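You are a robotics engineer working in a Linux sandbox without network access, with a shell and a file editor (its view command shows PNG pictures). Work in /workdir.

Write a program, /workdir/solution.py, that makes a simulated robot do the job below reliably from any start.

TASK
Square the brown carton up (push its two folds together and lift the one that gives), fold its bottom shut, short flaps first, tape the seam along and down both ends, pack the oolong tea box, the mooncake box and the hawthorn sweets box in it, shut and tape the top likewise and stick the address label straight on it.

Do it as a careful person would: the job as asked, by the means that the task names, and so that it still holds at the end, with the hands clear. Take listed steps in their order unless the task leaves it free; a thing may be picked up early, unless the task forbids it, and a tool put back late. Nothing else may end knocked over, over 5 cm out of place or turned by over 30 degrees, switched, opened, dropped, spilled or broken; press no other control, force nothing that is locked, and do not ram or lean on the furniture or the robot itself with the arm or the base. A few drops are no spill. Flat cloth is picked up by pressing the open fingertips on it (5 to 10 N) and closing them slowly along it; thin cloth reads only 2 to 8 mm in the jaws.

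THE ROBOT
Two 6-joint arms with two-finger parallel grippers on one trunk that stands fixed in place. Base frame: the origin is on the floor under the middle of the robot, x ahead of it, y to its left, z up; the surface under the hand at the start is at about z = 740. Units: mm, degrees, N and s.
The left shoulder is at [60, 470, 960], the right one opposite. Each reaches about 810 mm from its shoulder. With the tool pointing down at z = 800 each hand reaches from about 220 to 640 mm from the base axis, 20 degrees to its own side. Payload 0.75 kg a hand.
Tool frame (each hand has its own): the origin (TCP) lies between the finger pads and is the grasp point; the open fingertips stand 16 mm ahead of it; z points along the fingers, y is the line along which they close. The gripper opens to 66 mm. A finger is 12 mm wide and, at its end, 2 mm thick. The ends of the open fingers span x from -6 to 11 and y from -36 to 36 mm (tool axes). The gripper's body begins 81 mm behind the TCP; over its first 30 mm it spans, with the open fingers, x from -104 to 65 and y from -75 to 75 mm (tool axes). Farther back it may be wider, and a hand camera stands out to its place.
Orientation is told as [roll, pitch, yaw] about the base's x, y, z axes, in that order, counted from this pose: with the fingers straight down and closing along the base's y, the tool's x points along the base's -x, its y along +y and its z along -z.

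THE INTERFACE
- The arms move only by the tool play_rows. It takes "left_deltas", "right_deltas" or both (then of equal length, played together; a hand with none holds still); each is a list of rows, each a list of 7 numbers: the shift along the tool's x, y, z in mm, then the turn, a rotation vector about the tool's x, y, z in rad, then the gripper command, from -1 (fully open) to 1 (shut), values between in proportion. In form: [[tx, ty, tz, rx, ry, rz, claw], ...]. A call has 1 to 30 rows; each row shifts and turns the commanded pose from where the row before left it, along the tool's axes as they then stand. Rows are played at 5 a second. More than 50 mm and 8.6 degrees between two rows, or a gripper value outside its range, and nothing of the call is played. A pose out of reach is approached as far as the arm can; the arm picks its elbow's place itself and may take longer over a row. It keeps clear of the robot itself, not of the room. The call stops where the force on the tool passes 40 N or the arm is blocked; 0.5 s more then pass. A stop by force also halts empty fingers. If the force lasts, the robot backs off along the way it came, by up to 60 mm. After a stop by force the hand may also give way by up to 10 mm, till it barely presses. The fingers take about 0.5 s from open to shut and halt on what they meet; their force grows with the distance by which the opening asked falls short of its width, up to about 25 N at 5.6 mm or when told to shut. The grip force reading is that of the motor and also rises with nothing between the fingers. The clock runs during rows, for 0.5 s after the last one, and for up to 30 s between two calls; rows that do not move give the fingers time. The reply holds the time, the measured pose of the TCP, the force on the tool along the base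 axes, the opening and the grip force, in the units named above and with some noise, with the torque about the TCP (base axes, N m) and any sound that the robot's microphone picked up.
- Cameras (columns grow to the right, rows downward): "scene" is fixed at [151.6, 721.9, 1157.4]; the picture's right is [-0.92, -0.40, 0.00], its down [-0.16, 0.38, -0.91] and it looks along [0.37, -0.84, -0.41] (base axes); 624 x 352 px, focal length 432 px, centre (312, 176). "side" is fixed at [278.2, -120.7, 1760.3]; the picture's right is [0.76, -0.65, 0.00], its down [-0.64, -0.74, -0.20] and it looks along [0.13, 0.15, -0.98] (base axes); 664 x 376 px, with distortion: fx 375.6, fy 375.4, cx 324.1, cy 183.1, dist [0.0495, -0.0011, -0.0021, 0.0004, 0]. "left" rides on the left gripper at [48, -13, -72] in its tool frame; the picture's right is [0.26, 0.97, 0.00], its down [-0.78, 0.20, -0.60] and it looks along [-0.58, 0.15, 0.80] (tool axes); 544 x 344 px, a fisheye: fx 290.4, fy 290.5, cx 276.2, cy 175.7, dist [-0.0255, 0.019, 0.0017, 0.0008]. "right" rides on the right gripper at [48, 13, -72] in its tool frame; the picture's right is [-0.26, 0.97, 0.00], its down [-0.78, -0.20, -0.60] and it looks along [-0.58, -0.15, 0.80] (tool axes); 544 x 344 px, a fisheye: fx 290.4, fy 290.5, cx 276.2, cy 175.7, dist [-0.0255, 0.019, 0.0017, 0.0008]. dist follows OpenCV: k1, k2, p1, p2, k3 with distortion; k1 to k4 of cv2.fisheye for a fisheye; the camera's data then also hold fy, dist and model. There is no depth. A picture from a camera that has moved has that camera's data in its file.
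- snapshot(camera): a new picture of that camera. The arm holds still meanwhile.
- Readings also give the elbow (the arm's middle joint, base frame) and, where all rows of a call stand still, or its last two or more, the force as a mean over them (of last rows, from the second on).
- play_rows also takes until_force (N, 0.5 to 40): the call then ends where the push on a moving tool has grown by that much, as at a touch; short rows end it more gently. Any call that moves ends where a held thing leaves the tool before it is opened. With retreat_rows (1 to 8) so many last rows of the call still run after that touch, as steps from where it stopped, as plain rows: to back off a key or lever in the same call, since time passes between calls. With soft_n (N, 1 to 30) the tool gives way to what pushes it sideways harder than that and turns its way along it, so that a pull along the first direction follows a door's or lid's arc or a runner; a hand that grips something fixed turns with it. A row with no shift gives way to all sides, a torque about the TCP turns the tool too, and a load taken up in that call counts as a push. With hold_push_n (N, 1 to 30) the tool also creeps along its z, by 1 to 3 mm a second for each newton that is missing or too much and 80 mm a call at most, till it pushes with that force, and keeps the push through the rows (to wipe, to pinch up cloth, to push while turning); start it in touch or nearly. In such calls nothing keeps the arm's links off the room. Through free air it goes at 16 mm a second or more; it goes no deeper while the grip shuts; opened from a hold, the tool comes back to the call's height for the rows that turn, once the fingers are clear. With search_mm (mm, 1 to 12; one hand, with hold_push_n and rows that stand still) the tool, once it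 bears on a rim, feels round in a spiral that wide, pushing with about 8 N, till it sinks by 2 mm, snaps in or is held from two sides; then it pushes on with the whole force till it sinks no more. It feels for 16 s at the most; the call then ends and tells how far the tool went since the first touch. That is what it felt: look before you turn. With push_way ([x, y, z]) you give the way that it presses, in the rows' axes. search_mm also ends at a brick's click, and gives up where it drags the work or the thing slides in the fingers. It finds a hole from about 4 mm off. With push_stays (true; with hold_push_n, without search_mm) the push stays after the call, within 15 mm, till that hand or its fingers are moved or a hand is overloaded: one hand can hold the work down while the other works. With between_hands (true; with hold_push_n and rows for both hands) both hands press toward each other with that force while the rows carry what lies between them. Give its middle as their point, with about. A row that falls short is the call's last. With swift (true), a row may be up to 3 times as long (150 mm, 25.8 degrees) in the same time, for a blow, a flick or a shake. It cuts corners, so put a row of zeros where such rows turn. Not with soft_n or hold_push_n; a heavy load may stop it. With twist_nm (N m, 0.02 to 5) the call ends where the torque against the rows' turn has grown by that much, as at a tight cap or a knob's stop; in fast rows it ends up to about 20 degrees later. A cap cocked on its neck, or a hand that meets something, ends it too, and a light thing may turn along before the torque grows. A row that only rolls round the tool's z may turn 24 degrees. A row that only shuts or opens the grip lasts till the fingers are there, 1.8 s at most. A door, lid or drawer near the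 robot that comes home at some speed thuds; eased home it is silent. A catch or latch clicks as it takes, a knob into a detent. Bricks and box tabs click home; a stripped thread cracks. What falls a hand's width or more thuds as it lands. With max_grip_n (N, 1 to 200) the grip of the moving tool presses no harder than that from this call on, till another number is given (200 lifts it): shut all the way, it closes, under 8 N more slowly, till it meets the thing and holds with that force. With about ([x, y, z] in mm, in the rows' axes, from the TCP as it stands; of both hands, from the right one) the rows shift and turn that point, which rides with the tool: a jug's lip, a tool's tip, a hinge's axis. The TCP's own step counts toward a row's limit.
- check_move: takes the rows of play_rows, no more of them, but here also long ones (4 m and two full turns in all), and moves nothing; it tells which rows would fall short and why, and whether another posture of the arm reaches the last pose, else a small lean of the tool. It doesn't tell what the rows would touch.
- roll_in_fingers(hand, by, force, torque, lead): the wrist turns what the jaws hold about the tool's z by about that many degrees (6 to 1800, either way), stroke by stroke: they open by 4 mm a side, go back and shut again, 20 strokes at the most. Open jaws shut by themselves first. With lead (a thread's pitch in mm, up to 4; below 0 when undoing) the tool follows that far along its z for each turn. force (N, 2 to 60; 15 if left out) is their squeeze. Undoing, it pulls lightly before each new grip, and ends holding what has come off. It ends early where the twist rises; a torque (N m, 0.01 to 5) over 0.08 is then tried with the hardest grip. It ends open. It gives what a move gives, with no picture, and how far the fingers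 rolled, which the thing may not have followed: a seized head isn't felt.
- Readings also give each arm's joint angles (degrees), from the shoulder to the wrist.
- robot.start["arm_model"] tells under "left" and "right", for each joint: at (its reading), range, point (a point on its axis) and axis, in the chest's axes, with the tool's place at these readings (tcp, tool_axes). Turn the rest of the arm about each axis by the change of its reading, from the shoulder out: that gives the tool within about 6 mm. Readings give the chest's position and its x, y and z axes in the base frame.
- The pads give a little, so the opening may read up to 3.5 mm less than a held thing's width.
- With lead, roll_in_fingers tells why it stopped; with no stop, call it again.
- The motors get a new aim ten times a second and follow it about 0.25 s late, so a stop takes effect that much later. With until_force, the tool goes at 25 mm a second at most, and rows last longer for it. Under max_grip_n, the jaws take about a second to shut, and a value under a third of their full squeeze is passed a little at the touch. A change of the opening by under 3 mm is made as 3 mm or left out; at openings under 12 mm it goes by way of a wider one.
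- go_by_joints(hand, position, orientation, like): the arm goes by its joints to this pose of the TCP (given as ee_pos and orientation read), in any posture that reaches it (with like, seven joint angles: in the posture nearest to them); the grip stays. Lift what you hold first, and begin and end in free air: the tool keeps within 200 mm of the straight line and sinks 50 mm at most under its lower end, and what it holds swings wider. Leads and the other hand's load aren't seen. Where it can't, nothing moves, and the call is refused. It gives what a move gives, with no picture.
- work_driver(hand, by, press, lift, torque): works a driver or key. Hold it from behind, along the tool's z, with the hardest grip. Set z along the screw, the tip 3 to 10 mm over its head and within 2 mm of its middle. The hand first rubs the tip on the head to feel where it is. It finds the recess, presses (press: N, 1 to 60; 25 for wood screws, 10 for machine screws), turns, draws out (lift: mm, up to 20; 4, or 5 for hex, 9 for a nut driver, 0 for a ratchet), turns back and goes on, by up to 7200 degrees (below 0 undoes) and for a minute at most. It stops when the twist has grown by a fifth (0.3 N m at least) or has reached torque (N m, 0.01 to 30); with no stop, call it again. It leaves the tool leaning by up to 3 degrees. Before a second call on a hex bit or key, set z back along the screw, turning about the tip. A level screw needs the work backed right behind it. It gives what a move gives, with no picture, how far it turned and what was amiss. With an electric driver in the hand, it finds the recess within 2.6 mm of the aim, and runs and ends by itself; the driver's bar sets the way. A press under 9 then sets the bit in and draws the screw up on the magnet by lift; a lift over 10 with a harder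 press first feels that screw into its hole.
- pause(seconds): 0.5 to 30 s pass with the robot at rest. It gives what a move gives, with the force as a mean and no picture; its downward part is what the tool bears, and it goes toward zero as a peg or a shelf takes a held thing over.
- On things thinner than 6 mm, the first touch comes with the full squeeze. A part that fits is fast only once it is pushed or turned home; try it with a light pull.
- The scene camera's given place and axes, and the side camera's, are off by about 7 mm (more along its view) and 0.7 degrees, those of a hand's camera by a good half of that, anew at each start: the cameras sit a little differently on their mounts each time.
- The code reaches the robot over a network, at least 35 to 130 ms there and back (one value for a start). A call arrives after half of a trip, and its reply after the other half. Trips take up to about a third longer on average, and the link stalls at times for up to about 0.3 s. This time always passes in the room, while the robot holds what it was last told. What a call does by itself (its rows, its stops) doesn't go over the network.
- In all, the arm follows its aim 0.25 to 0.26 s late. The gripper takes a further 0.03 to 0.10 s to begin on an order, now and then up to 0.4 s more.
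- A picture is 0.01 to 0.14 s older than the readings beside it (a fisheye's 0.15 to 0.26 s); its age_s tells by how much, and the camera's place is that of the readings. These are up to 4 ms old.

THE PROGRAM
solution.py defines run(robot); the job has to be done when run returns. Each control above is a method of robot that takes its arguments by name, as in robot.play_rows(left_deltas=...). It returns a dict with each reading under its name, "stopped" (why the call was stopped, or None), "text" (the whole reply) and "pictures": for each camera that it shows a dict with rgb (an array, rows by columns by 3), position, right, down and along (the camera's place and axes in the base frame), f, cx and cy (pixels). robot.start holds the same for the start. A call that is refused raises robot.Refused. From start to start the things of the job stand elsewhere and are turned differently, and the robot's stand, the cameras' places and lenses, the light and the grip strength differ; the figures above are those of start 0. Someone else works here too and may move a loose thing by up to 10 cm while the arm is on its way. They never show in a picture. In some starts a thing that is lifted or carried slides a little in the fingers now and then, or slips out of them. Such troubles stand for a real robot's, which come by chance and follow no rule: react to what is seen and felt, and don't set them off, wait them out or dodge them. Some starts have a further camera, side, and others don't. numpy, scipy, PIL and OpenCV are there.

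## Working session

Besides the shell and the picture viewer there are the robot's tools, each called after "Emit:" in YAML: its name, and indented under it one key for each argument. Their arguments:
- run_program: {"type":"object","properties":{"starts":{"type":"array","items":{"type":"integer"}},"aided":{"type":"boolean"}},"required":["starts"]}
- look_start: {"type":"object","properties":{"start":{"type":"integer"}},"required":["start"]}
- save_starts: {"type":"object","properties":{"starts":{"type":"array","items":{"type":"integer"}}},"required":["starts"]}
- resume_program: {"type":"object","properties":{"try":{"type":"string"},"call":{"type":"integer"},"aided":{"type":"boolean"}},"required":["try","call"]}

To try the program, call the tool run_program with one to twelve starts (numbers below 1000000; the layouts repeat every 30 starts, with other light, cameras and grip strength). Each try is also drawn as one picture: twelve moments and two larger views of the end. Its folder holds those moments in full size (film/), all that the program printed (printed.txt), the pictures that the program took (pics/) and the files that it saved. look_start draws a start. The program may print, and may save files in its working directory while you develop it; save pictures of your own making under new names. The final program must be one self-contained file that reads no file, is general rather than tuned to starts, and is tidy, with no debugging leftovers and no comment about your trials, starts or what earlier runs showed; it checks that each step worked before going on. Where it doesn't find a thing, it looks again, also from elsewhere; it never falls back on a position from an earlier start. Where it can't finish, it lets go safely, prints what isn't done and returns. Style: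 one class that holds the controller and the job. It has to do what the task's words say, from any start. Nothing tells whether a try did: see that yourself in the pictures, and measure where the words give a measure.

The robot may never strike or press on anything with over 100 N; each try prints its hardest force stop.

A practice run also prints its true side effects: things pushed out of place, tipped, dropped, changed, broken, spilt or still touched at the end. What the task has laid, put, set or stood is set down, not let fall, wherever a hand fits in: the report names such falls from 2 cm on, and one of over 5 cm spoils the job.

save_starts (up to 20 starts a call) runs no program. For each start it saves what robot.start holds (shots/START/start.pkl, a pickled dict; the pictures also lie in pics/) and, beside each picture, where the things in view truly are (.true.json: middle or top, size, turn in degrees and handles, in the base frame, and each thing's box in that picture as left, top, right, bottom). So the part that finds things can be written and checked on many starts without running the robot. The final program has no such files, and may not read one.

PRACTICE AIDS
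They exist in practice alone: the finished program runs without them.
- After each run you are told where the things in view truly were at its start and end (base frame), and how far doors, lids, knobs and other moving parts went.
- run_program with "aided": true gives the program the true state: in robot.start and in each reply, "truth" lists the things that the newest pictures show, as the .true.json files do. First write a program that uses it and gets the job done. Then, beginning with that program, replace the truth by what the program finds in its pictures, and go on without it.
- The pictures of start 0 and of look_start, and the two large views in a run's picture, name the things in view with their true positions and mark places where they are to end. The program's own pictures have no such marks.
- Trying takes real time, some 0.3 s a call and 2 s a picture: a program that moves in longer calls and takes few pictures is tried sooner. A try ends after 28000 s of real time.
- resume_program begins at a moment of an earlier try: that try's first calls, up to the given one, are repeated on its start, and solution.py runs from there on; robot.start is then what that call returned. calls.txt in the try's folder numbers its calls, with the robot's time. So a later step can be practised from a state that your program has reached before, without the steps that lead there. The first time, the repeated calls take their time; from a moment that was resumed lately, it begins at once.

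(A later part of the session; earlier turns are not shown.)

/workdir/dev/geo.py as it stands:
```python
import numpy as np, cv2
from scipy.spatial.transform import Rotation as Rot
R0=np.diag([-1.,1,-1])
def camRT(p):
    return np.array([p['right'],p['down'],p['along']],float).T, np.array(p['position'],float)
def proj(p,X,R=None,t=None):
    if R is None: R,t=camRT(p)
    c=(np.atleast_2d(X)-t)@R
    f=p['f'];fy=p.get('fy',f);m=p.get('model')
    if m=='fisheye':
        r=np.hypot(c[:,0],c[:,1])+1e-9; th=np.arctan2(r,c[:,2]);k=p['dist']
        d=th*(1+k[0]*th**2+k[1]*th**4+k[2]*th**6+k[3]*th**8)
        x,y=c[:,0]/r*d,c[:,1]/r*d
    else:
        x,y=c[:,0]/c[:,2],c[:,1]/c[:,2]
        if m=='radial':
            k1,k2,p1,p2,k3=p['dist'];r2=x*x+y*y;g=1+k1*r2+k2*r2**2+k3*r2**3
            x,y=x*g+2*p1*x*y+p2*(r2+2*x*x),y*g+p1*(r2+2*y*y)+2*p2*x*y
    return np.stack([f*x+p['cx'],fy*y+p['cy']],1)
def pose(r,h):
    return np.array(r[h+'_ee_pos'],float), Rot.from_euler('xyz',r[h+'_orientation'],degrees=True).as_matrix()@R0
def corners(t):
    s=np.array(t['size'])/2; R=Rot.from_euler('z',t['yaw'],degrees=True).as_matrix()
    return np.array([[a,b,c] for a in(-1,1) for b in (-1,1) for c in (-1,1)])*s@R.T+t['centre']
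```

View /workdir/v/m.png

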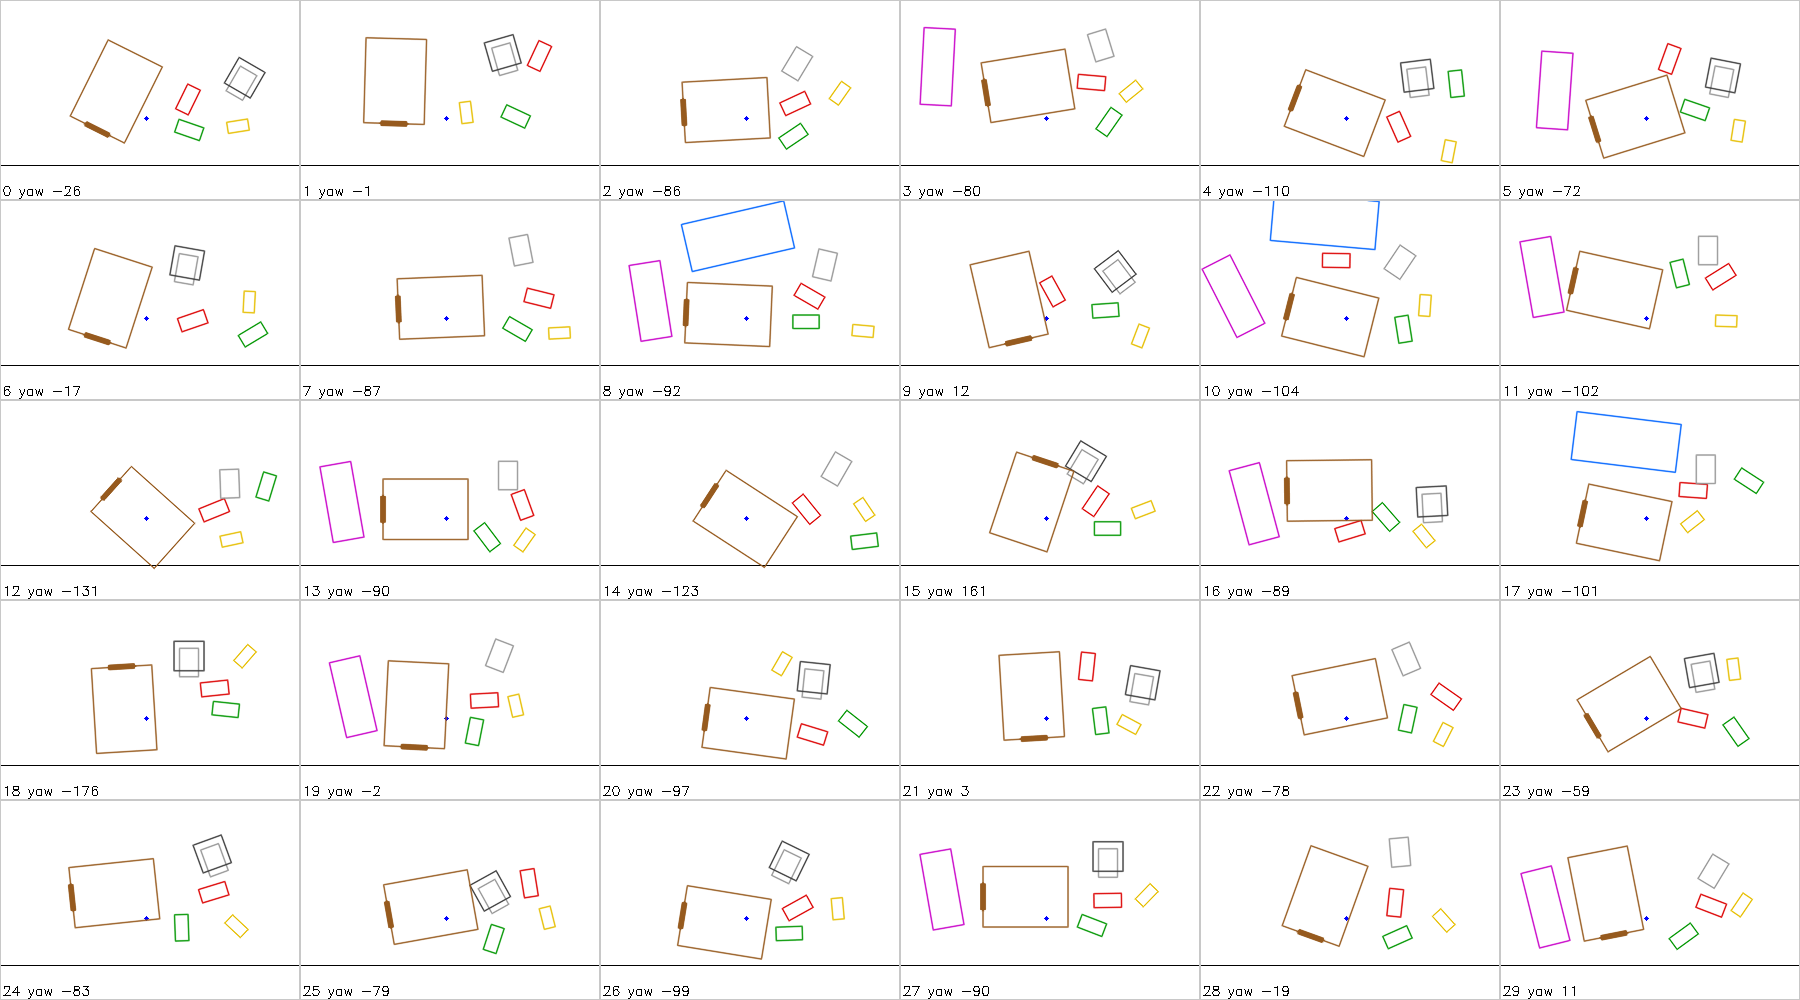

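```bash
cd /workdir && wc -l dev/*.py && cat dev/lib.py
```

```text
   24 dev/camerr.py
   35 dev/dry.py
   23 dev/errfit.py
   24 dev/geo.py
   22 dev/lay.py
   18 dev/lay2.py
  216 dev/lib.py
    8 dev/mont.py
   50 dev/pnp.py
    6 dev/t.py
   22 dev/viz.py
  448 total
import numpy as np, cv2, json, time, pickle, os
from scipy.spatial.transform import Rotation as Rot
from geo import *
np.set_printoptions(precision=1,suppress=True,linewidth=170)
A=lambda *v: np.array(v,float)
def rot(ax,deg):
    ax={'x':A(1,0,0),'y':A(0,1,0),'z':A(0,0,1)}[ax] if isinstance(ax,str) else np.array(ax,float)/np.linalg.norm(ax)
    return Rot.from_rotvec(np.radians(deg)*ax).as_matrix()
def rpy(r,p,y): return Rot.from_euler('xyz',[r,p,y],degrees=True).as_matrix()@R0
def torpy(R): return Rot.from_matrix(R@R0).as_euler('xyz',degrees=True)
def unit(v): v=np.array(v,float); return v/np.linalg.norm(v)
def frame(z,y):
    z=unit(z);y=unit(np.array(y,float)-z*(z@np.array(y,float)));return np.array([np.cross(y,z),y,z]).T
def hd(a): return A(np.cos(np.radians(a)),np.sin(np.radians(a)),0)
UP=A(0,0,1)
SH={'left':A(60,470,960),'right':A(60,-470,960)}
def ik(h,p,R,flip=False):
    """joint angles q1,q2,q4,q5,q6,q7 in the left arm's signs; None out of reach"""
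    w=p-200*R[:,2]-SH[h]; az=np.arctan2(w[1],w[0]); r=np.hypot(w[0],w[1]); d=np.hypot(r,w[2])
    l1,l2=305.94,300.
    if d>l1+l2 or d<60: return None
    a=np.arccos((l1*l1+d*d-l2*l2)/(2*l1*d)); b=np.arccos((l1*l1+l2*l2-d*d)/(2*l1*l2))
    el=np.arctan2(w[2],r)+a
    q2=90-np.degrees(el)-11.31
    pit=np.degrees(np.pi-b-el)
    q4=pit+90-q2
    F=rot('z',np.degrees(az))@rot('y',pit)
    M=F.T@R@np.array([[0,0,-1],[0,1,0],[1,0,0]]).T   # identity where the tool lies along the forearm
    M=F.T@np.array([R[:,2],R[:,1],-R[:,0]]).T
    e=Rot.from_matrix(M).as_euler('XYX',degrees=True)
    if flip or abs(e[0])>120: e=A(e[0]-180*np.sign(e[0]),-e[1],e[2]-180*np.sign(e[2]))
    return A(-np.degrees(az),q2,q4,-e[0],e[1],-e[2],d)
def rows_between(p0,Q0,p1,Q1,n):
    rv=Rot.from_matrix(Q0.T@Q1).as_rotvec()/n; dR=Rot.from_rotvec(rv).as_matrix(); out=[];Q=Q0
    for i in range(n):
        out.append(np.r_[Q.T@(p1-p0)/n,rv]); Q=Q@dR
    return out
class Bot:
    def __init__(s,robot):
        s.robot=robot; s.r=robot.start; s.n=0; s.truth={}
        s.cmd={h:pose(s.r,h) for h in SH}; s.claw={h:-1. for h in SH}
        for h in SH: s.claw[h]=float(np.clip(1-s.r[h+'_width']/33,-1,1))
        if s.r['clock']>0:
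            k=lambda f:np.array([float(v) for v in os.path.basename(f)[:-4].split('_')])
            fs=sorted(('/workdir/dev/st/'+f for f in os.listdir('/workdir/dev/st')),key=os.path.getmtime,reverse=True)
            f=min(fs,key=lambda f:np.abs((k(f)-k(s.key()))*[8,1,1,1]).sum()); st=pickle.load(open(f,'rb'))
            s.cmd,s.claw,s.truth,s.n=st['cmd'],st['claw'],st['truth'],st['n']; s.log=st.get('log',{}); s.mem=st.get('mem',{})
        else: s.log={}; s.mem={}
        s.take(s.r,False)
    def take(s,r,count=True):
        if 'left_ee_pos' in r: s.r=r
        for t in r.get('truth',[]): s.truth[t['name']]=t
        if count: s.n+=1
    def save(s):
        pickle.dump(dict(cmd=s.cmd,claw=s.claw,truth=s.truth,n=s.n,mem=s.mem,r={k:v for k,v in s.r.items() if k not in('pictures','truth','arm_model')}),open(s.key(),'wb'))
    def key(s): return '/workdir/dev/st/%s_%d_%d_%d.pkl'%(s.r['clock'],*np.round(np.array(s.r['left_ee_pos'])+s.r['right_ee_pos']))
    def at(s,h): return pose(s.r,h)
    def force(s,h): return np.array(s.r.get(h+'_mean force',s.r[h+'_wrist_force']))
    def show(s,tag='',hs=('left','right')):
        for h in hs:
            p,Q=s.at(h); f=lambda v:' '.join('%.0f'%x for x in v); print(f'#{s.n} {tag}','STOP' if s.r.get('stopped') else '',h[0],f(p),'|',f(torpy(Q)),'| lag',f(p-s.cmd[h][0]),'| F',f(s.force(h)),'| w',s.r[h+'_width'])
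    def path(s,speed=200,turn=35,tag='',quiet=False,**kw):
        """left= / right= lists of (p,Q,claw); None keeps"""
        hs=[h for h in SH if h in kw]; W={h:kw.pop(h) for h in hs}
        rows={h:[] for h in hs}; poses={h:[] for h in hs}; cur={h:(*s.cmd[h],s.claw[h]) for h in hs}
        for k in range(len(W[hs[0]])):
            nxt={};n=1
            for h in hs:
                w=list(W[h][k])+[None]*3
                nxt[h]=tuple(cur[h][i] if w[i] is None else w[i] for i in range(3))
                n=max(n,np.linalg.norm(nxt[h][0]-cur[h][0])/(speed/5),np.degrees(Rot.from_matrix(cur[h][1].T@nxt[h][1]).magnitude())/(turn/5))
            n=int(np.ceil(n-1e-6))
            for h in hs:
                p,Q=cur[h][:2]
                for i,row in enumerate(rows_between(*cur[h][:2],*nxt[h][:2],n)):
                    c=cur[h][2]+(nxt[h][2]-cur[h][2])*(i+1)/n
                    rows[h].append([float(v) for v in row]+[float(c)])
                    p=p+Q@row[:3];Q=Q@Rot.from_rotvec(row[3:]).as_matrix(); poses[h].append((p,Q,c))
            cur=nxt
        N=len(rows[hs[0]])
        for h in hs:
            bad=trace(h,poses[h],readq(s.r,h))
            if bad: print('REACH',h,bad,'from',readq(s.r,h)); raise SystemExit
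        for i in range(0,N,30):
            before={h:(s.cmd[h],s.at(h)) for h in hs}
            r=s.robot.play_rows(**{h+'_deltas':rows[h][i:i+30] for h in hs},**kw); s.take(r)
            odd=[l for l in r['text'].split('\n') if l and not l.startswith(('left_','right_','clock','chest','left joints','right joints','stops so far'))]
            if odd: print('      !!',[o[:230] for o in odd])
            for h in hs:
                p,Q,c=poses[h][min(i+30,N)-1]; s.cmd[h]=(p,Q); s.claw[h]=c
                if r['stopped']: s.cmd[h]=s.at(h)
            s.save()
            if r['stopped']: break
        if not quiet: s.show(tag,hs)
        return s.r['stopped']
    def go(s,h,p=None,Q=None,c=None,**kw): return s.path(**{h:[(None if p is None else np.array(p,float),Q,c)]},**kw)
    def by(s,h,d,**kw): return s.go(h,s.cmd[h][0]+np.array(d,float),**kw)
    def settle(s,h,p,Q=None,n=2,**kw):
        for i in range(n):
            a,B=s.at(h); e=np.array(p)-a
            Qn=None if Q is None else Q@B.T@s.cmd[h][1]
            if np.linalg.norm(e)<1.5 and (Q is None or np.degrees(Rot.from_matrix(Q@B.T).magnitude())<.7): break
            s.go(h,s.cmd[h][0]+e,Qn,**kw)
    def joints(s,h,p,Q,**kw):
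        r=s.robot.go_by_joints(hand=h,position=[float(v) for v in p],orientation=[float(v) for v in torpy(Q)],**kw); s.take(r); s.cmd[h]=(np.array(p,float),Q); s.save(); s.show('joints',[h])
    def press(s,way,n=2,rows=6,tag='press',**kw):
        """way: {hand: world way}; one hand after the other"""
        for h,w in way.items():
            p0=s.at(h)[0]; Q=s.cmd[h][1]; w=unit(w)
            s.take(s.robot.play_rows(**{h+'_deltas':[[0,0,0,0,0,0,s.claw[h]]]*rows},hold_push_n=n,push_way=[float(v) for v in Q.T@w],**kw))
            s.cmd[h]=(s.cmd[h][0]+w*((s.at(h)[0]-p0)@w+n*.7),Q); s.save(); s.show(tag,[h])
    def pause(s,t): s.take(s.robot.pause(seconds=t)); s.save()
    def snap(s,c,name=None,k=1):
        r=s.robot.snapshot(camera=c); s.take(r); p=r['pictures'][c]
        if name: cv2.imwrite(name+'.png',cv2.resize(p['rgb'][...,::-1],None,fx=k,fy=k,interpolation=cv2.INTER_CUBIC))
        return p
    def ang(s):
        T=s.truth; c=T.get('brown carton',{})
        print('      T',c.get('centre'),c.get('yaw'),c.get('tilt'),' '.join(''.join(w[0] if w!='back' else 'k' for w in n.split()[2:] if w!='flap')+'=%d'%t['now'] for n,t in sorted(T.items()) if 'now' in t))
    def tell(s,*keys):
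        for n,t in s.truth.items():
            if any(k in n for k in keys): print('      T',n.replace('brown carton ',''),t.get('centre',t.get('top')),*[f'{k}={t[k]}' for k in('yaw','tilt','now','foot_top_z') if k in t])

tip=lambda p,Q: np.array(p,float)-16*Q[:,2]
def camtool(h):
    s=1 if h=='left' else -1
    return A(48,-13*s,-72),Rot.from_matrix(np.array([[0.2588*s,0.9659,0],[-0.7762,0.208*s,-0.595],[-0.575,0.154*s,0.8035]]).T).as_matrix()
def aim(h,cam,target,down,off=12):
    """hand pose with its camera at cam and target off degrees above the picture's middle; down: world way that shows downward"""
    t,C=camtool(h)
    z=unit(np.array(target,float)-cam); x=unit(np.cross(down,z)); y=np.cross(z,x)
    Q=np.array([x,y,z]).T@rot('x',-off)@C.T
    return np.array(cam,float)-Q@t,Q
def ortho(p,z,x0,x1,y0,y1,k=2):
    X,Y=np.meshgrid(np.arange(x0,x1,1/k),np.arange(y1,y0,-1/k))
    u=proj(p,np.c_[X.ravel(),Y.ravel(),np.full(X.size,z)]).reshape(*X.shape,2).astype(np.float32)
    return cv2.remap(p['rgb'],u[...,0],u[...,1],cv2.INTER_CUBIC)
def loadpic(f):
    p=json.load(open(f+'.json')); p['rgb']=cv2.imread(f+'.png')[...,::-1]; return p
ROLLER=A(141.5,-50.5,0)
def gunR(d,beta):
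    d=unit(d); c,s=np.cos(np.radians(beta)),np.sin(np.radians(beta))
    X=-UP*c-d*s; Y=-d*c+UP*s
    return np.array([X,Y,np.cross(X,Y)]).T
from scipy.optimize import least_squares
def truegun(b,G0):
    t=b.truth['red tape gun']; c=A(*t['centre'])
    def res(v):
        G=Rot.from_rotvec(v).as_matrix()@G0
        dy=(np.degrees(np.arctan2(G[1,0],G[0,0]))-t['yaw']+180)%360-180
        return np.r_[G@A(-93.5,-17.5,0)+c-t['handles'][0],dy*np.hypot(G[0,0],G[1,0])*1.5,1.5*(np.degrees(np.arccos(G[2,2]))-t['tilt']),2*np.abs(G[2])@A(153.5,62.5,29)-np.diff(t['foot_top_z'])]
    G=Rot.from_rotvec(least_squares(res,np.zeros(3)).x).as_matrix()@G0
    return c,G
DRY=False
def gunrep(b,d=A(0,1,0)):
    if DRY: return
    pg,Qg=b.mem['grip']; p,Q=b.at('left'); G0=Q@Qg.T; c,G=truegun(b,G0)
    print('      roller true',c+G@ROLLER,'read',p+G0@(ROLLER-pg),'beta %.0f'%np.degrees(np.arctan2(-G[:,0]@d,-G[2,0])),'err(gun axes)',np.degrees(Rot.from_matrix(G0.T@G).as_rotvec()))
LO=A(-175,-104,2,-175,-105,-175); HI=A(175,70,178,175,126,175)
def readq(r,h):
    q=np.delete(np.array(r[h+'_joint angles'],float),2)
    return q if h=='left' else q*A(-1,1,1,-1,1,-1)
def tolike(q,h): return [float(v) for v in np.insert(q if h=='left' else q*A(-1,1,1,-1,1,-1),2,0)]
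def iknear(h,p,R,q0):
    q=ik(h,p,R)
    if q is None: return None
    best=None
    for c in (q[:6],q[:6]*A(1,1,1,1,-1,1)+A(0,0,0,180,0,180)):
        c=c+360*np.round((q0-c)/360)
        if best is None or np.abs(c-q0).sum()<np.abs(best-q0).sum(): best=c
    return best
def trace(h,poses,q):
    for i,w in enumerate(poses):
        n=iknear(h,w[0],w[1],q)
        if n is None: return f'row {i} out of reach {w[0]}'
        if (n<LO+1).any() or (n>HI-1).any(): return f'row {i} limit {n}'
        q=n
def span(h,P,tag=''):
    """joint ranges along the poses, for both wrist branches"""
    D=[]
    for a,b in zip(P,P[1:]):
        rv=Rot.from_matrix(a[1].T@b[1]).as_rotvec()
        D+=[(a[0]+(b[0]-a[0])*t,a[1]@Rot.from_rotvec(rv*t).as_matrix()) for t in np.arange(0,1,.1)]
    D.append(P[-1]); q=ik(h,*D[0][:2])
    if q is None: print(tag,h,'start out of reach'); return
    for q in (q[:6],q[:6]*A(1,1,1,1,-1,1)+A(0,0,0,180,0,180)):
        q=(q+180)%360-180; L=[]
        for w in D:
            q=iknear(h,w[0],w[1],q)
            if q is None: print(tag,h,'out of reach',w[0]); return
            L.append(q)
        L=np.array(L); m=np.minimum(L-LO,HI-L).min()
        print(tag,h[0],'margin %4.0f'%m,' '.join('%4.0f..%-4.0f'%(a,b) for a,b in zip(L[0],L[-1])),'| min|q6| %.0f'%np.abs(L[:,4]).min())
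def fk(h,q):
    a=np.radians(90-q[1]-11.31); pit=q[2]+q[1]-90; Z=rot('z',-q[0]); F=Z@rot('y',pit)
    w=SH[h]+305.94*Z@A(np.cos(a),0,np.sin(a))+300*F[:,0]
    M=F@rot('x',-q[3])@rot('y',q[4])@rot('x',-q[5]); Q=np.array([-M[:,2],M[:,1],M[:,0]]).T
    return w+200*Q[:,2],Q
def normal(h,p,Q):
    q=ik(h,p,Q)[:6]
    if q[4]<0: q=q*A(1,1,1,1,-1,1)+A(0,0,0,180,0,180)
    return (q+180)%360-180
def swing(b,**kw):
    """joint-space move on the normal branch"""
    W={}; goal={h:kw.pop(h) for h in SH if h in kw}
    for h,w in goal.items():
        q0=iknear(h,*b.cmd[h],readq(b.r,h)); q1=normal(h,*w[:2]); W[h]=(q0,q1,w[2] if len(w)>2 else None)
    n=int(max(np.abs(q1-q0).max() for q0,q1,c in W.values())/7)+2
    return b.path(**{h:[(*fk(h,q0+(q1-q0)*(i+1)/n),c) for i in range(n)] for h,(q0,q1,c) in W.items()},speed=240,turn=42,**kw)
def axes(h,q):
    """points and axes (world) of the six joints, for positive change of my q"""
    a=np.radians(90-q[1]-11.31); Z=rot('z',-q[0]); F=Z@rot('y',q[2]+q[1]-90)
    e=SH[h]+305.94*Z@A(np.cos(a),0,np.sin(a)); w=e+300*F[:,0]; G=F@rot('x',-q[3]); M=G@rot('y',q[4])
    return np.array([SH[h],SH[h],e,w,w,w]),np.array([-UP,Z[:,1],Z[:,1],-F[:,0],G[:,1],-M[:,0]])
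def jac(h,q,p):
    P,X=axes(h,q); return np.vstack([np.cross(X,p-P).T/1000,X.T])
```

```bash
cd /workdir && cat dev/geo.py dev/dry.py dev/lay.py dev/pnp.py dev/mont.py; ls runs | tail -50
```

```text
import numpy as np, cv2
from scipy.spatial.transform import Rotation as Rot
R0=np.diag([-1.,1,-1])
def camRT(p):
    return np.array([p['right'],p['down'],p['along']],float).T, np.array(p['position'],float)
def proj(p,X,R=None,t=None):
    if R is None: R,t=camRT(p)
    c=(np.atleast_2d(X)-t)@R
    f=p['f'];fy=p.get('fy',f);m=p.get('model')
    if m=='fisheye':
        r=np.hypot(c[:,0],c[:,1])+1e-9; th=np.arctan2(r,c[:,2]);k=p['dist']
        d=th*(1+k[0]*th**2+k[1]*th**4+k[2]*th**6+k[3]*th**8)
        x,y=c[:,0]/r*d,c[:,1]/r*d
    else:
        x,y=c[:,0]/c[:,2],c[:,1]/c[:,2]
        if m=='radial':
            k1,k2,p1,p2,k3=p['dist'];r2=x*x+y*y;g=1+k1*r2+k2*r2**2+k3*r2**3
            x,y=x*g+2*p1*x*y+p2*(r2+2*x*x),y*g+p1*(r2+2*y*y)+2*p2*x*y
    return np.stack([f*x+p['cx'],fy*y+p['cy']],1)
def pose(r,h):
    return np.array(r[h+'_ee_pos'],float), Rot.from_euler('xyz',r[h+'_orientation'],degrees=True).as_matrix()@R0
def corners(t):
    s=np.array(t['size'])/2; R=Rot.from_euler('z',t['yaw'],degrees=True).as_matrix()
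    return np.array([[a,b,c] for a in(-1,1) for b in (-1,1) for c in (-1,1)])*s@R.T+t['centre']
"""kinematic dry run: python3 dev/dry.py START | run_dir call"""
import sys,os,pickle,runpy,json,glob; sys.path.insert(0,'/workdir/dev')
import lib; from lib import *
class Fake:
    Refused=RuntimeError
    def __init__(s,start,st=None):
        s.start=pickle.load(open(f'/workdir/shots/{start%30}/start.pkl','rb'))
        T={t['name']:t for f in glob.glob(f'/workdir/shots/{start%30}/pics/*.true.json') for t in json.load(open(f))['things']}
        s.start['truth']=list(T.values())
        if st: s.start.update(st['r']); s.start['truth']=[]
        s.r=dict(s.start); s.P={h:(st['cmd'][h] if st else pose(s.r,h)) for h in SH}; s.q={h:readq(s.r,h) for h in SH}
    def out(s):
        for h in SH: s.r[h+'_ee_pos']=list(s.P[h][0]); s.r[h+'_orientation']=list(torpy(s.P[h][1])); s.r[h+'_joint angles']=tolike(s.q[h],h)
        s.r['text']=''; s.r['stopped']=None; return dict(s.r)
    def play_rows(s,**kw):
        for h in SH:
            low=1e9
            for row in kw.get(h+'_deltas',[]):
                p,Q=s.P[h]; s.P[h]=(p+Q@row[:3],Q@Rot.from_rotvec(row[3:6]).as_matrix()); s.q[h]=iknear(h,*s.P[h],s.q[h])
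                X=s.P[h][0]+BODY@s.P[h][1].T; low=min(low,X[:,2].min()-740,np.maximum(X[:,0]-SHELF[0],X[:,2]-SHELF[1]).min())
            if low<12: print('   DRY low clearance',h,round(low))
        return s.out()
    def go_by_joints(s,hand,position,orientation,like=None):
        s.P[hand]=(np.array(position),rpy(*orientation)); s.q[hand]=iknear(hand,*s.P[hand],readq({hand+'_joint angles':like},hand) if like else s.q[hand]); return s.out()
    def pause(s,seconds): return s.out()
    def snapshot(s,camera): return dict(pictures=s.start['pictures'])
box=lambda a,b,c:[[x,y,z] for x in a for y in b for z in c]
BODY=np.array(box((-22,22),(-75,75),(-81,-112))+box((45,65),(-25,25),(-82,-103))+box((-65,-120),(-30,30),(-110,-150))+box((-35,35),(-35,35),(-150,-235)),float)
SHELF=(195,835)
st=None
if len(sys.argv)>2:
    fs=sorted(glob.glob('/workdir/dev/st/*'),key=os.path.getmtime,reverse=True)
    st=next(x for x in (pickle.load(open(f,'rb')) for f in fs) if x['n']==int(sys.argv[2]) and 'r' in x)
lib.Bot.save=lambda s:None; lib.Bot.show=lambda s,*a:None; lib.Bot.ang=lambda s:None; lib.DRY=True
os.chdir('/tmp'); runpy.run_path('/workdir/solution.py')['run'](Fake(int(sys.argv[1]),st)); print('dry ok')
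import sys; sys.path.insert(0,'/workdir/dev')
from lib import *
import glob
def truth(s):
    return {t['name']:t for f in sorted(glob.glob(f'/workdir/shots/{s}/pics/*.true.json')) for t in json.load(open(f))['things']}
def rect(c,yaw,x0,x1,y0,y1): return np.array([np.array(c[:2])+hd(yaw)[:2]*a+hd(yaw+90)[:2]*b for a,b in((x0,y0),(x1,y0),(x1,y1),(x0,y1))])
if __name__=='__main__':
    tiles=[]
    for s in range(30):
        T=truth(s); im=np.full((170,250,3),255,np.uint8); k=.22
        px=lambda P:np.int32(np.c_[125-P[:,1]*k,170-(P[:,0]-150)*k]*16)
        for x in range(200,901,100): cv2.line(im,(0,int(170-(x-150)*k)),(250,int(170-(x-150)*k)),(225,225,225))
        for y in range(-500,501,100): cv2.line(im,(int(125-y*k),0),(int(125-y*k),170),(225,225,225) if y else (150,150,150))
        for n,t in T.items():
            if 'centre' not in t or 'size' not in t or 'goal' in n: continue
            a,b=t['size'][0]/2,t['size'][1]/2; R=rect(t['centre'],t['yaw'],-a,a,-b,b)
            col={'oolong':(0,150,0),'moonca':(0,0,200),'hawtho':(0,190,220),'label ':(60,60,60),'addres':(200,200,0),'red ta':(0,100,255),'brown ':(40,90,140)}.get(n[:6],(200,0,200))
            if n=='brown carton': R=rect(t['centre'],t['yaw'],-100,240,-120,120); cv2.polylines(im,[px(rect(t['centre'],t['yaw'],-100,40,-120,-50))],True,col,1,cv2.LINE_AA,4)
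            cv2.polylines(im,[px(R)],True,col,1,cv2.LINE_AA,4)
        cv2.putText(im,str(s),(2,12),0,.45,(0,0,0)); im[-1]=0; im[:,-1]=0; tiles.append(im)
    cv2.imwrite('/workdir/v/m.png',np.vstack([np.hstack(tiles[i:i+6]) for i in range(0,30,6)]))
    print(set(n for s in range(30) for n in truth(s)))
import sys; sys.path.insert(0,'/workdir/dev')
from lib import *
from scipy.ndimage import map_coordinates, gaussian_filter1d
def flatquads():
    zl=lambda x:746+(x+100)*6/140
    R=lambda x0,x1,y,z:[[x0,-y,z(x0)],[x1,-y,z(x1)],[x1,y,z(x1)],[x0,y,z(x0)]]
    return np.array([R(-100,40,47,zl),R(-96.5,36.5,117,zl),R(40,240,51,lambda x:752),R(43.5,236.5,121,lambda x:752),R(-96.5,96.5,121,lambda x:743),R(-100,100,51,lambda x:743)],float)
def truepose(T):
    loc={'':(0,0),' left wall':(-30,0),' back wall':(140,0),' right wall':(170,0)}
    for w,x,y in(('left',-30,82),('right',170,82),('front',0,86),('back',140,86)): loc[f' {w} top flap']=(x,y); loc[f' {w} bottom flap']=(x,-y)
    P=np.array([(*v,*T['brown carton'+k]['centre'][:2]) for k,v in loc.items() if 'brown carton'+k in T])
    return least_squares(lambda v:(P[:,:2]@rot('z',v[2])[:2,:2].T+v[:2]-P[:,2:]).ravel(),[400,100,T['brown carton']['yaw'] if 'brown carton' in T else T['brown carton inside']['yaw']]).x
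def feat(p):
    f=p['rgb'].astype(np.float32); L=np.log(f+4); a=L[...,0]-L[...,1]; m=(a<-.12)&(a>-.5)&(L[...,1]>4)
    return f[...,0]-f[...,1]*np.exp(np.median(a[m])+.2), a-np.median(a[m]), f[...,1]
def samples(p,quads,R,t):
    H,W=p['rgb'].shape[:2]; ts=np.linspace(0,1,25)[:-1]+1/48
    a=quads; b=np.roll(quads,-1,1); X=(a[:,:,None]*(1-ts[:,None])+b[:,:,None]*ts[:,None]); T=np.broadcast_to((b-a)[:,:,None],X.shape)
    u=proj(p,X.reshape(-1,3),R,t); d=proj(p,(X+T*1e-3).reshape(-1,3),R,t)-u; n=np.c_[d[:,1],-d[:,0]]; n/=np.linalg.norm(n,axis=1)[:,None]
    mask=np.zeros((H*2,W*2),np.uint8); U=u.reshape(len(quads),-1,2); c=proj(p,quads.mean(1),R,t)
    for k in U: cv2.fillPoly(mask,[np.int32(k*2*16)],1,8,4)
    n*=np.sign(((U-c[:,None]).reshape(-1,2)*n).sum(1))[:,None]
    ok=(u[:,0]>4)&(u[:,0]<W-5)&(u[:,1]>4)&(u[:,1]<H-5)
    for s in (.9,4): ok&=map_coordinates(mask,(2*(u+n*s))[:,::-1].T,order=0)==0
    return X.reshape(-1,3)[ok],u[ok],n[ok]
def search(F,u,n,reach):
    s=np.arange(-reach-6,reach+6.1,.5); P=u[:,None]+n[:,None]*s[:,None]
    f,a,g=[map_coordinates(k,P[...,::-1].transpose(2,0,1),order=1,cval=np.nan) for k in F]
    gr=-gaussian_filter1d(np.nan_to_num(f),2,axis=1,order=1); ins=np.roll((a>.29)&(a<.5)&(g>40),7,1); out=np.roll((a<.1)&(g>25),-11,1)
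    gr=np.where(ins&out,gr,0); gr[:,:12]=0; gr[:,-12:]=0
    i=gr.argmax(1); r=np.arange(len(i)); return s[i],gr[r,i]>1.2
def pnp(p,quads,R0,t0,prior=(5,15)):
    F=feat(p); v=np.zeros(6); cam=lambda v:(Rot.from_rotvec(np.radians(v[:3])).as_matrix()@R0,t0+v[3:])
    for reach in (40,20,8,4,3):
        X,u,n=samples(p,quads,*cam(v)); o,ok=search(F,u,n,reach); X,n,tg=X[ok],n[ok],(u+n*o[:,None])[ok]
        if len(X)<30: return None
        f=least_squares(lambda v:np.r_[((proj(p,X,*cam(v))-tg)*n).sum(1)/1.5,v[:3]/prior[0],v[3:]/prior[1]],v,loss='cauchy',f_scale=max(.5,reach/6)); v=f.x
    return (*cam(v),len(X),f.fun[:-6].std()*1.5,np.sqrt(np.diag(np.linalg.inv(f.jac.T@f.jac))),X,n,tg)
if __name__=='__main__':
  out={}
  for s in (7,13,22):
    d=pickle.load(open(f'/workdir/runs/032_start{s}/data.pkl','rb')); v=truepose(d['truth']); quads=flatquads()@rot('z',v[2]).T+A(*v[:2],0)
    for h in SH:
        for i,x in enumerate(d['D']):
            p=x['pics'][h]; R0,t0=camRT(p); o=pnp(p,quads,R0,t0)
            if o is None: continue
            R,t,n,rms,sd=o[:5]; P,Q=pose(x['r'],h); dR=R@R0.T
            out.setdefault((s,h),[]).append(dict(i=i,q=readq(x['r'],h),qc=iknear(h,*x['cmd'][h],readq(x['r'],h)),P=P,Q=Q,p={k:v for k,v in p.items() if k!='rgb'},X=o[5],n=o[6],tg=o[7],rms=rms,dR=dR,t=t))
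            if s==7 and i<10: print(s,h[0],n,'%.2f'%rms,'rot(tool)',Q.T@np.degrees(Rot.from_matrix(dR).as_rotvec()),'tcp',t+dR@(P-t0)-P,'sd',sd[:3].max().round(1),'q',readq(x['r'],h).round())
  pickle.dump(out,open('/tmp/pnp.pkl','wb'))
import sys,cv2,numpy as np
out,cols,w=sys.argv[1],int(sys.argv[2]),int(sys.argv[3]); ims=[]
for f in sys.argv[4:]:
    im=cv2.imread(f); im=cv2.resize(im,(w,int(im.shape[0]*w/im.shape[1])),interpolation=cv2.INTER_CUBIC if w>im.shape[1] else cv2.INTER_AREA)
    cv2.putText(im,f.split('/')[-1][:-4],(4,16),0,0.5,(0,255,255),1); ims.append(im)
H=max(i.shape[0] for i in ims); ims=[np.pad(i,((0,H-i.shape[0]),(0,0),(0,0))) for i in ims]
while len(ims)%cols: ims.append(np.zeros_like(ims[0]))
cv2.imwrite(out,np.vstack([np.hstack(ims[i:i+cols]) for i in range(0,len(ims),cols)]))
003_start0
004_start0
005_start13
006_start13
007_start7
008_start7
009_start7
010_start7
011_start7
012_start7
013_start7
014_start7
015_start7
016_start7
017_start7
018_start7
019_start7
020_start7
021_start7
022_start7
023_start7
024_start7
025_start7
026_start7
027_start7
028_start7
029_start7
030_start7
031_start7
032_start13
032_start22
032_start7
033_start7
034_start7
035_start7
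036_start7
037_start7
038_start7
039_start7
040_start7
041_start7
042_start7
043_start7
```

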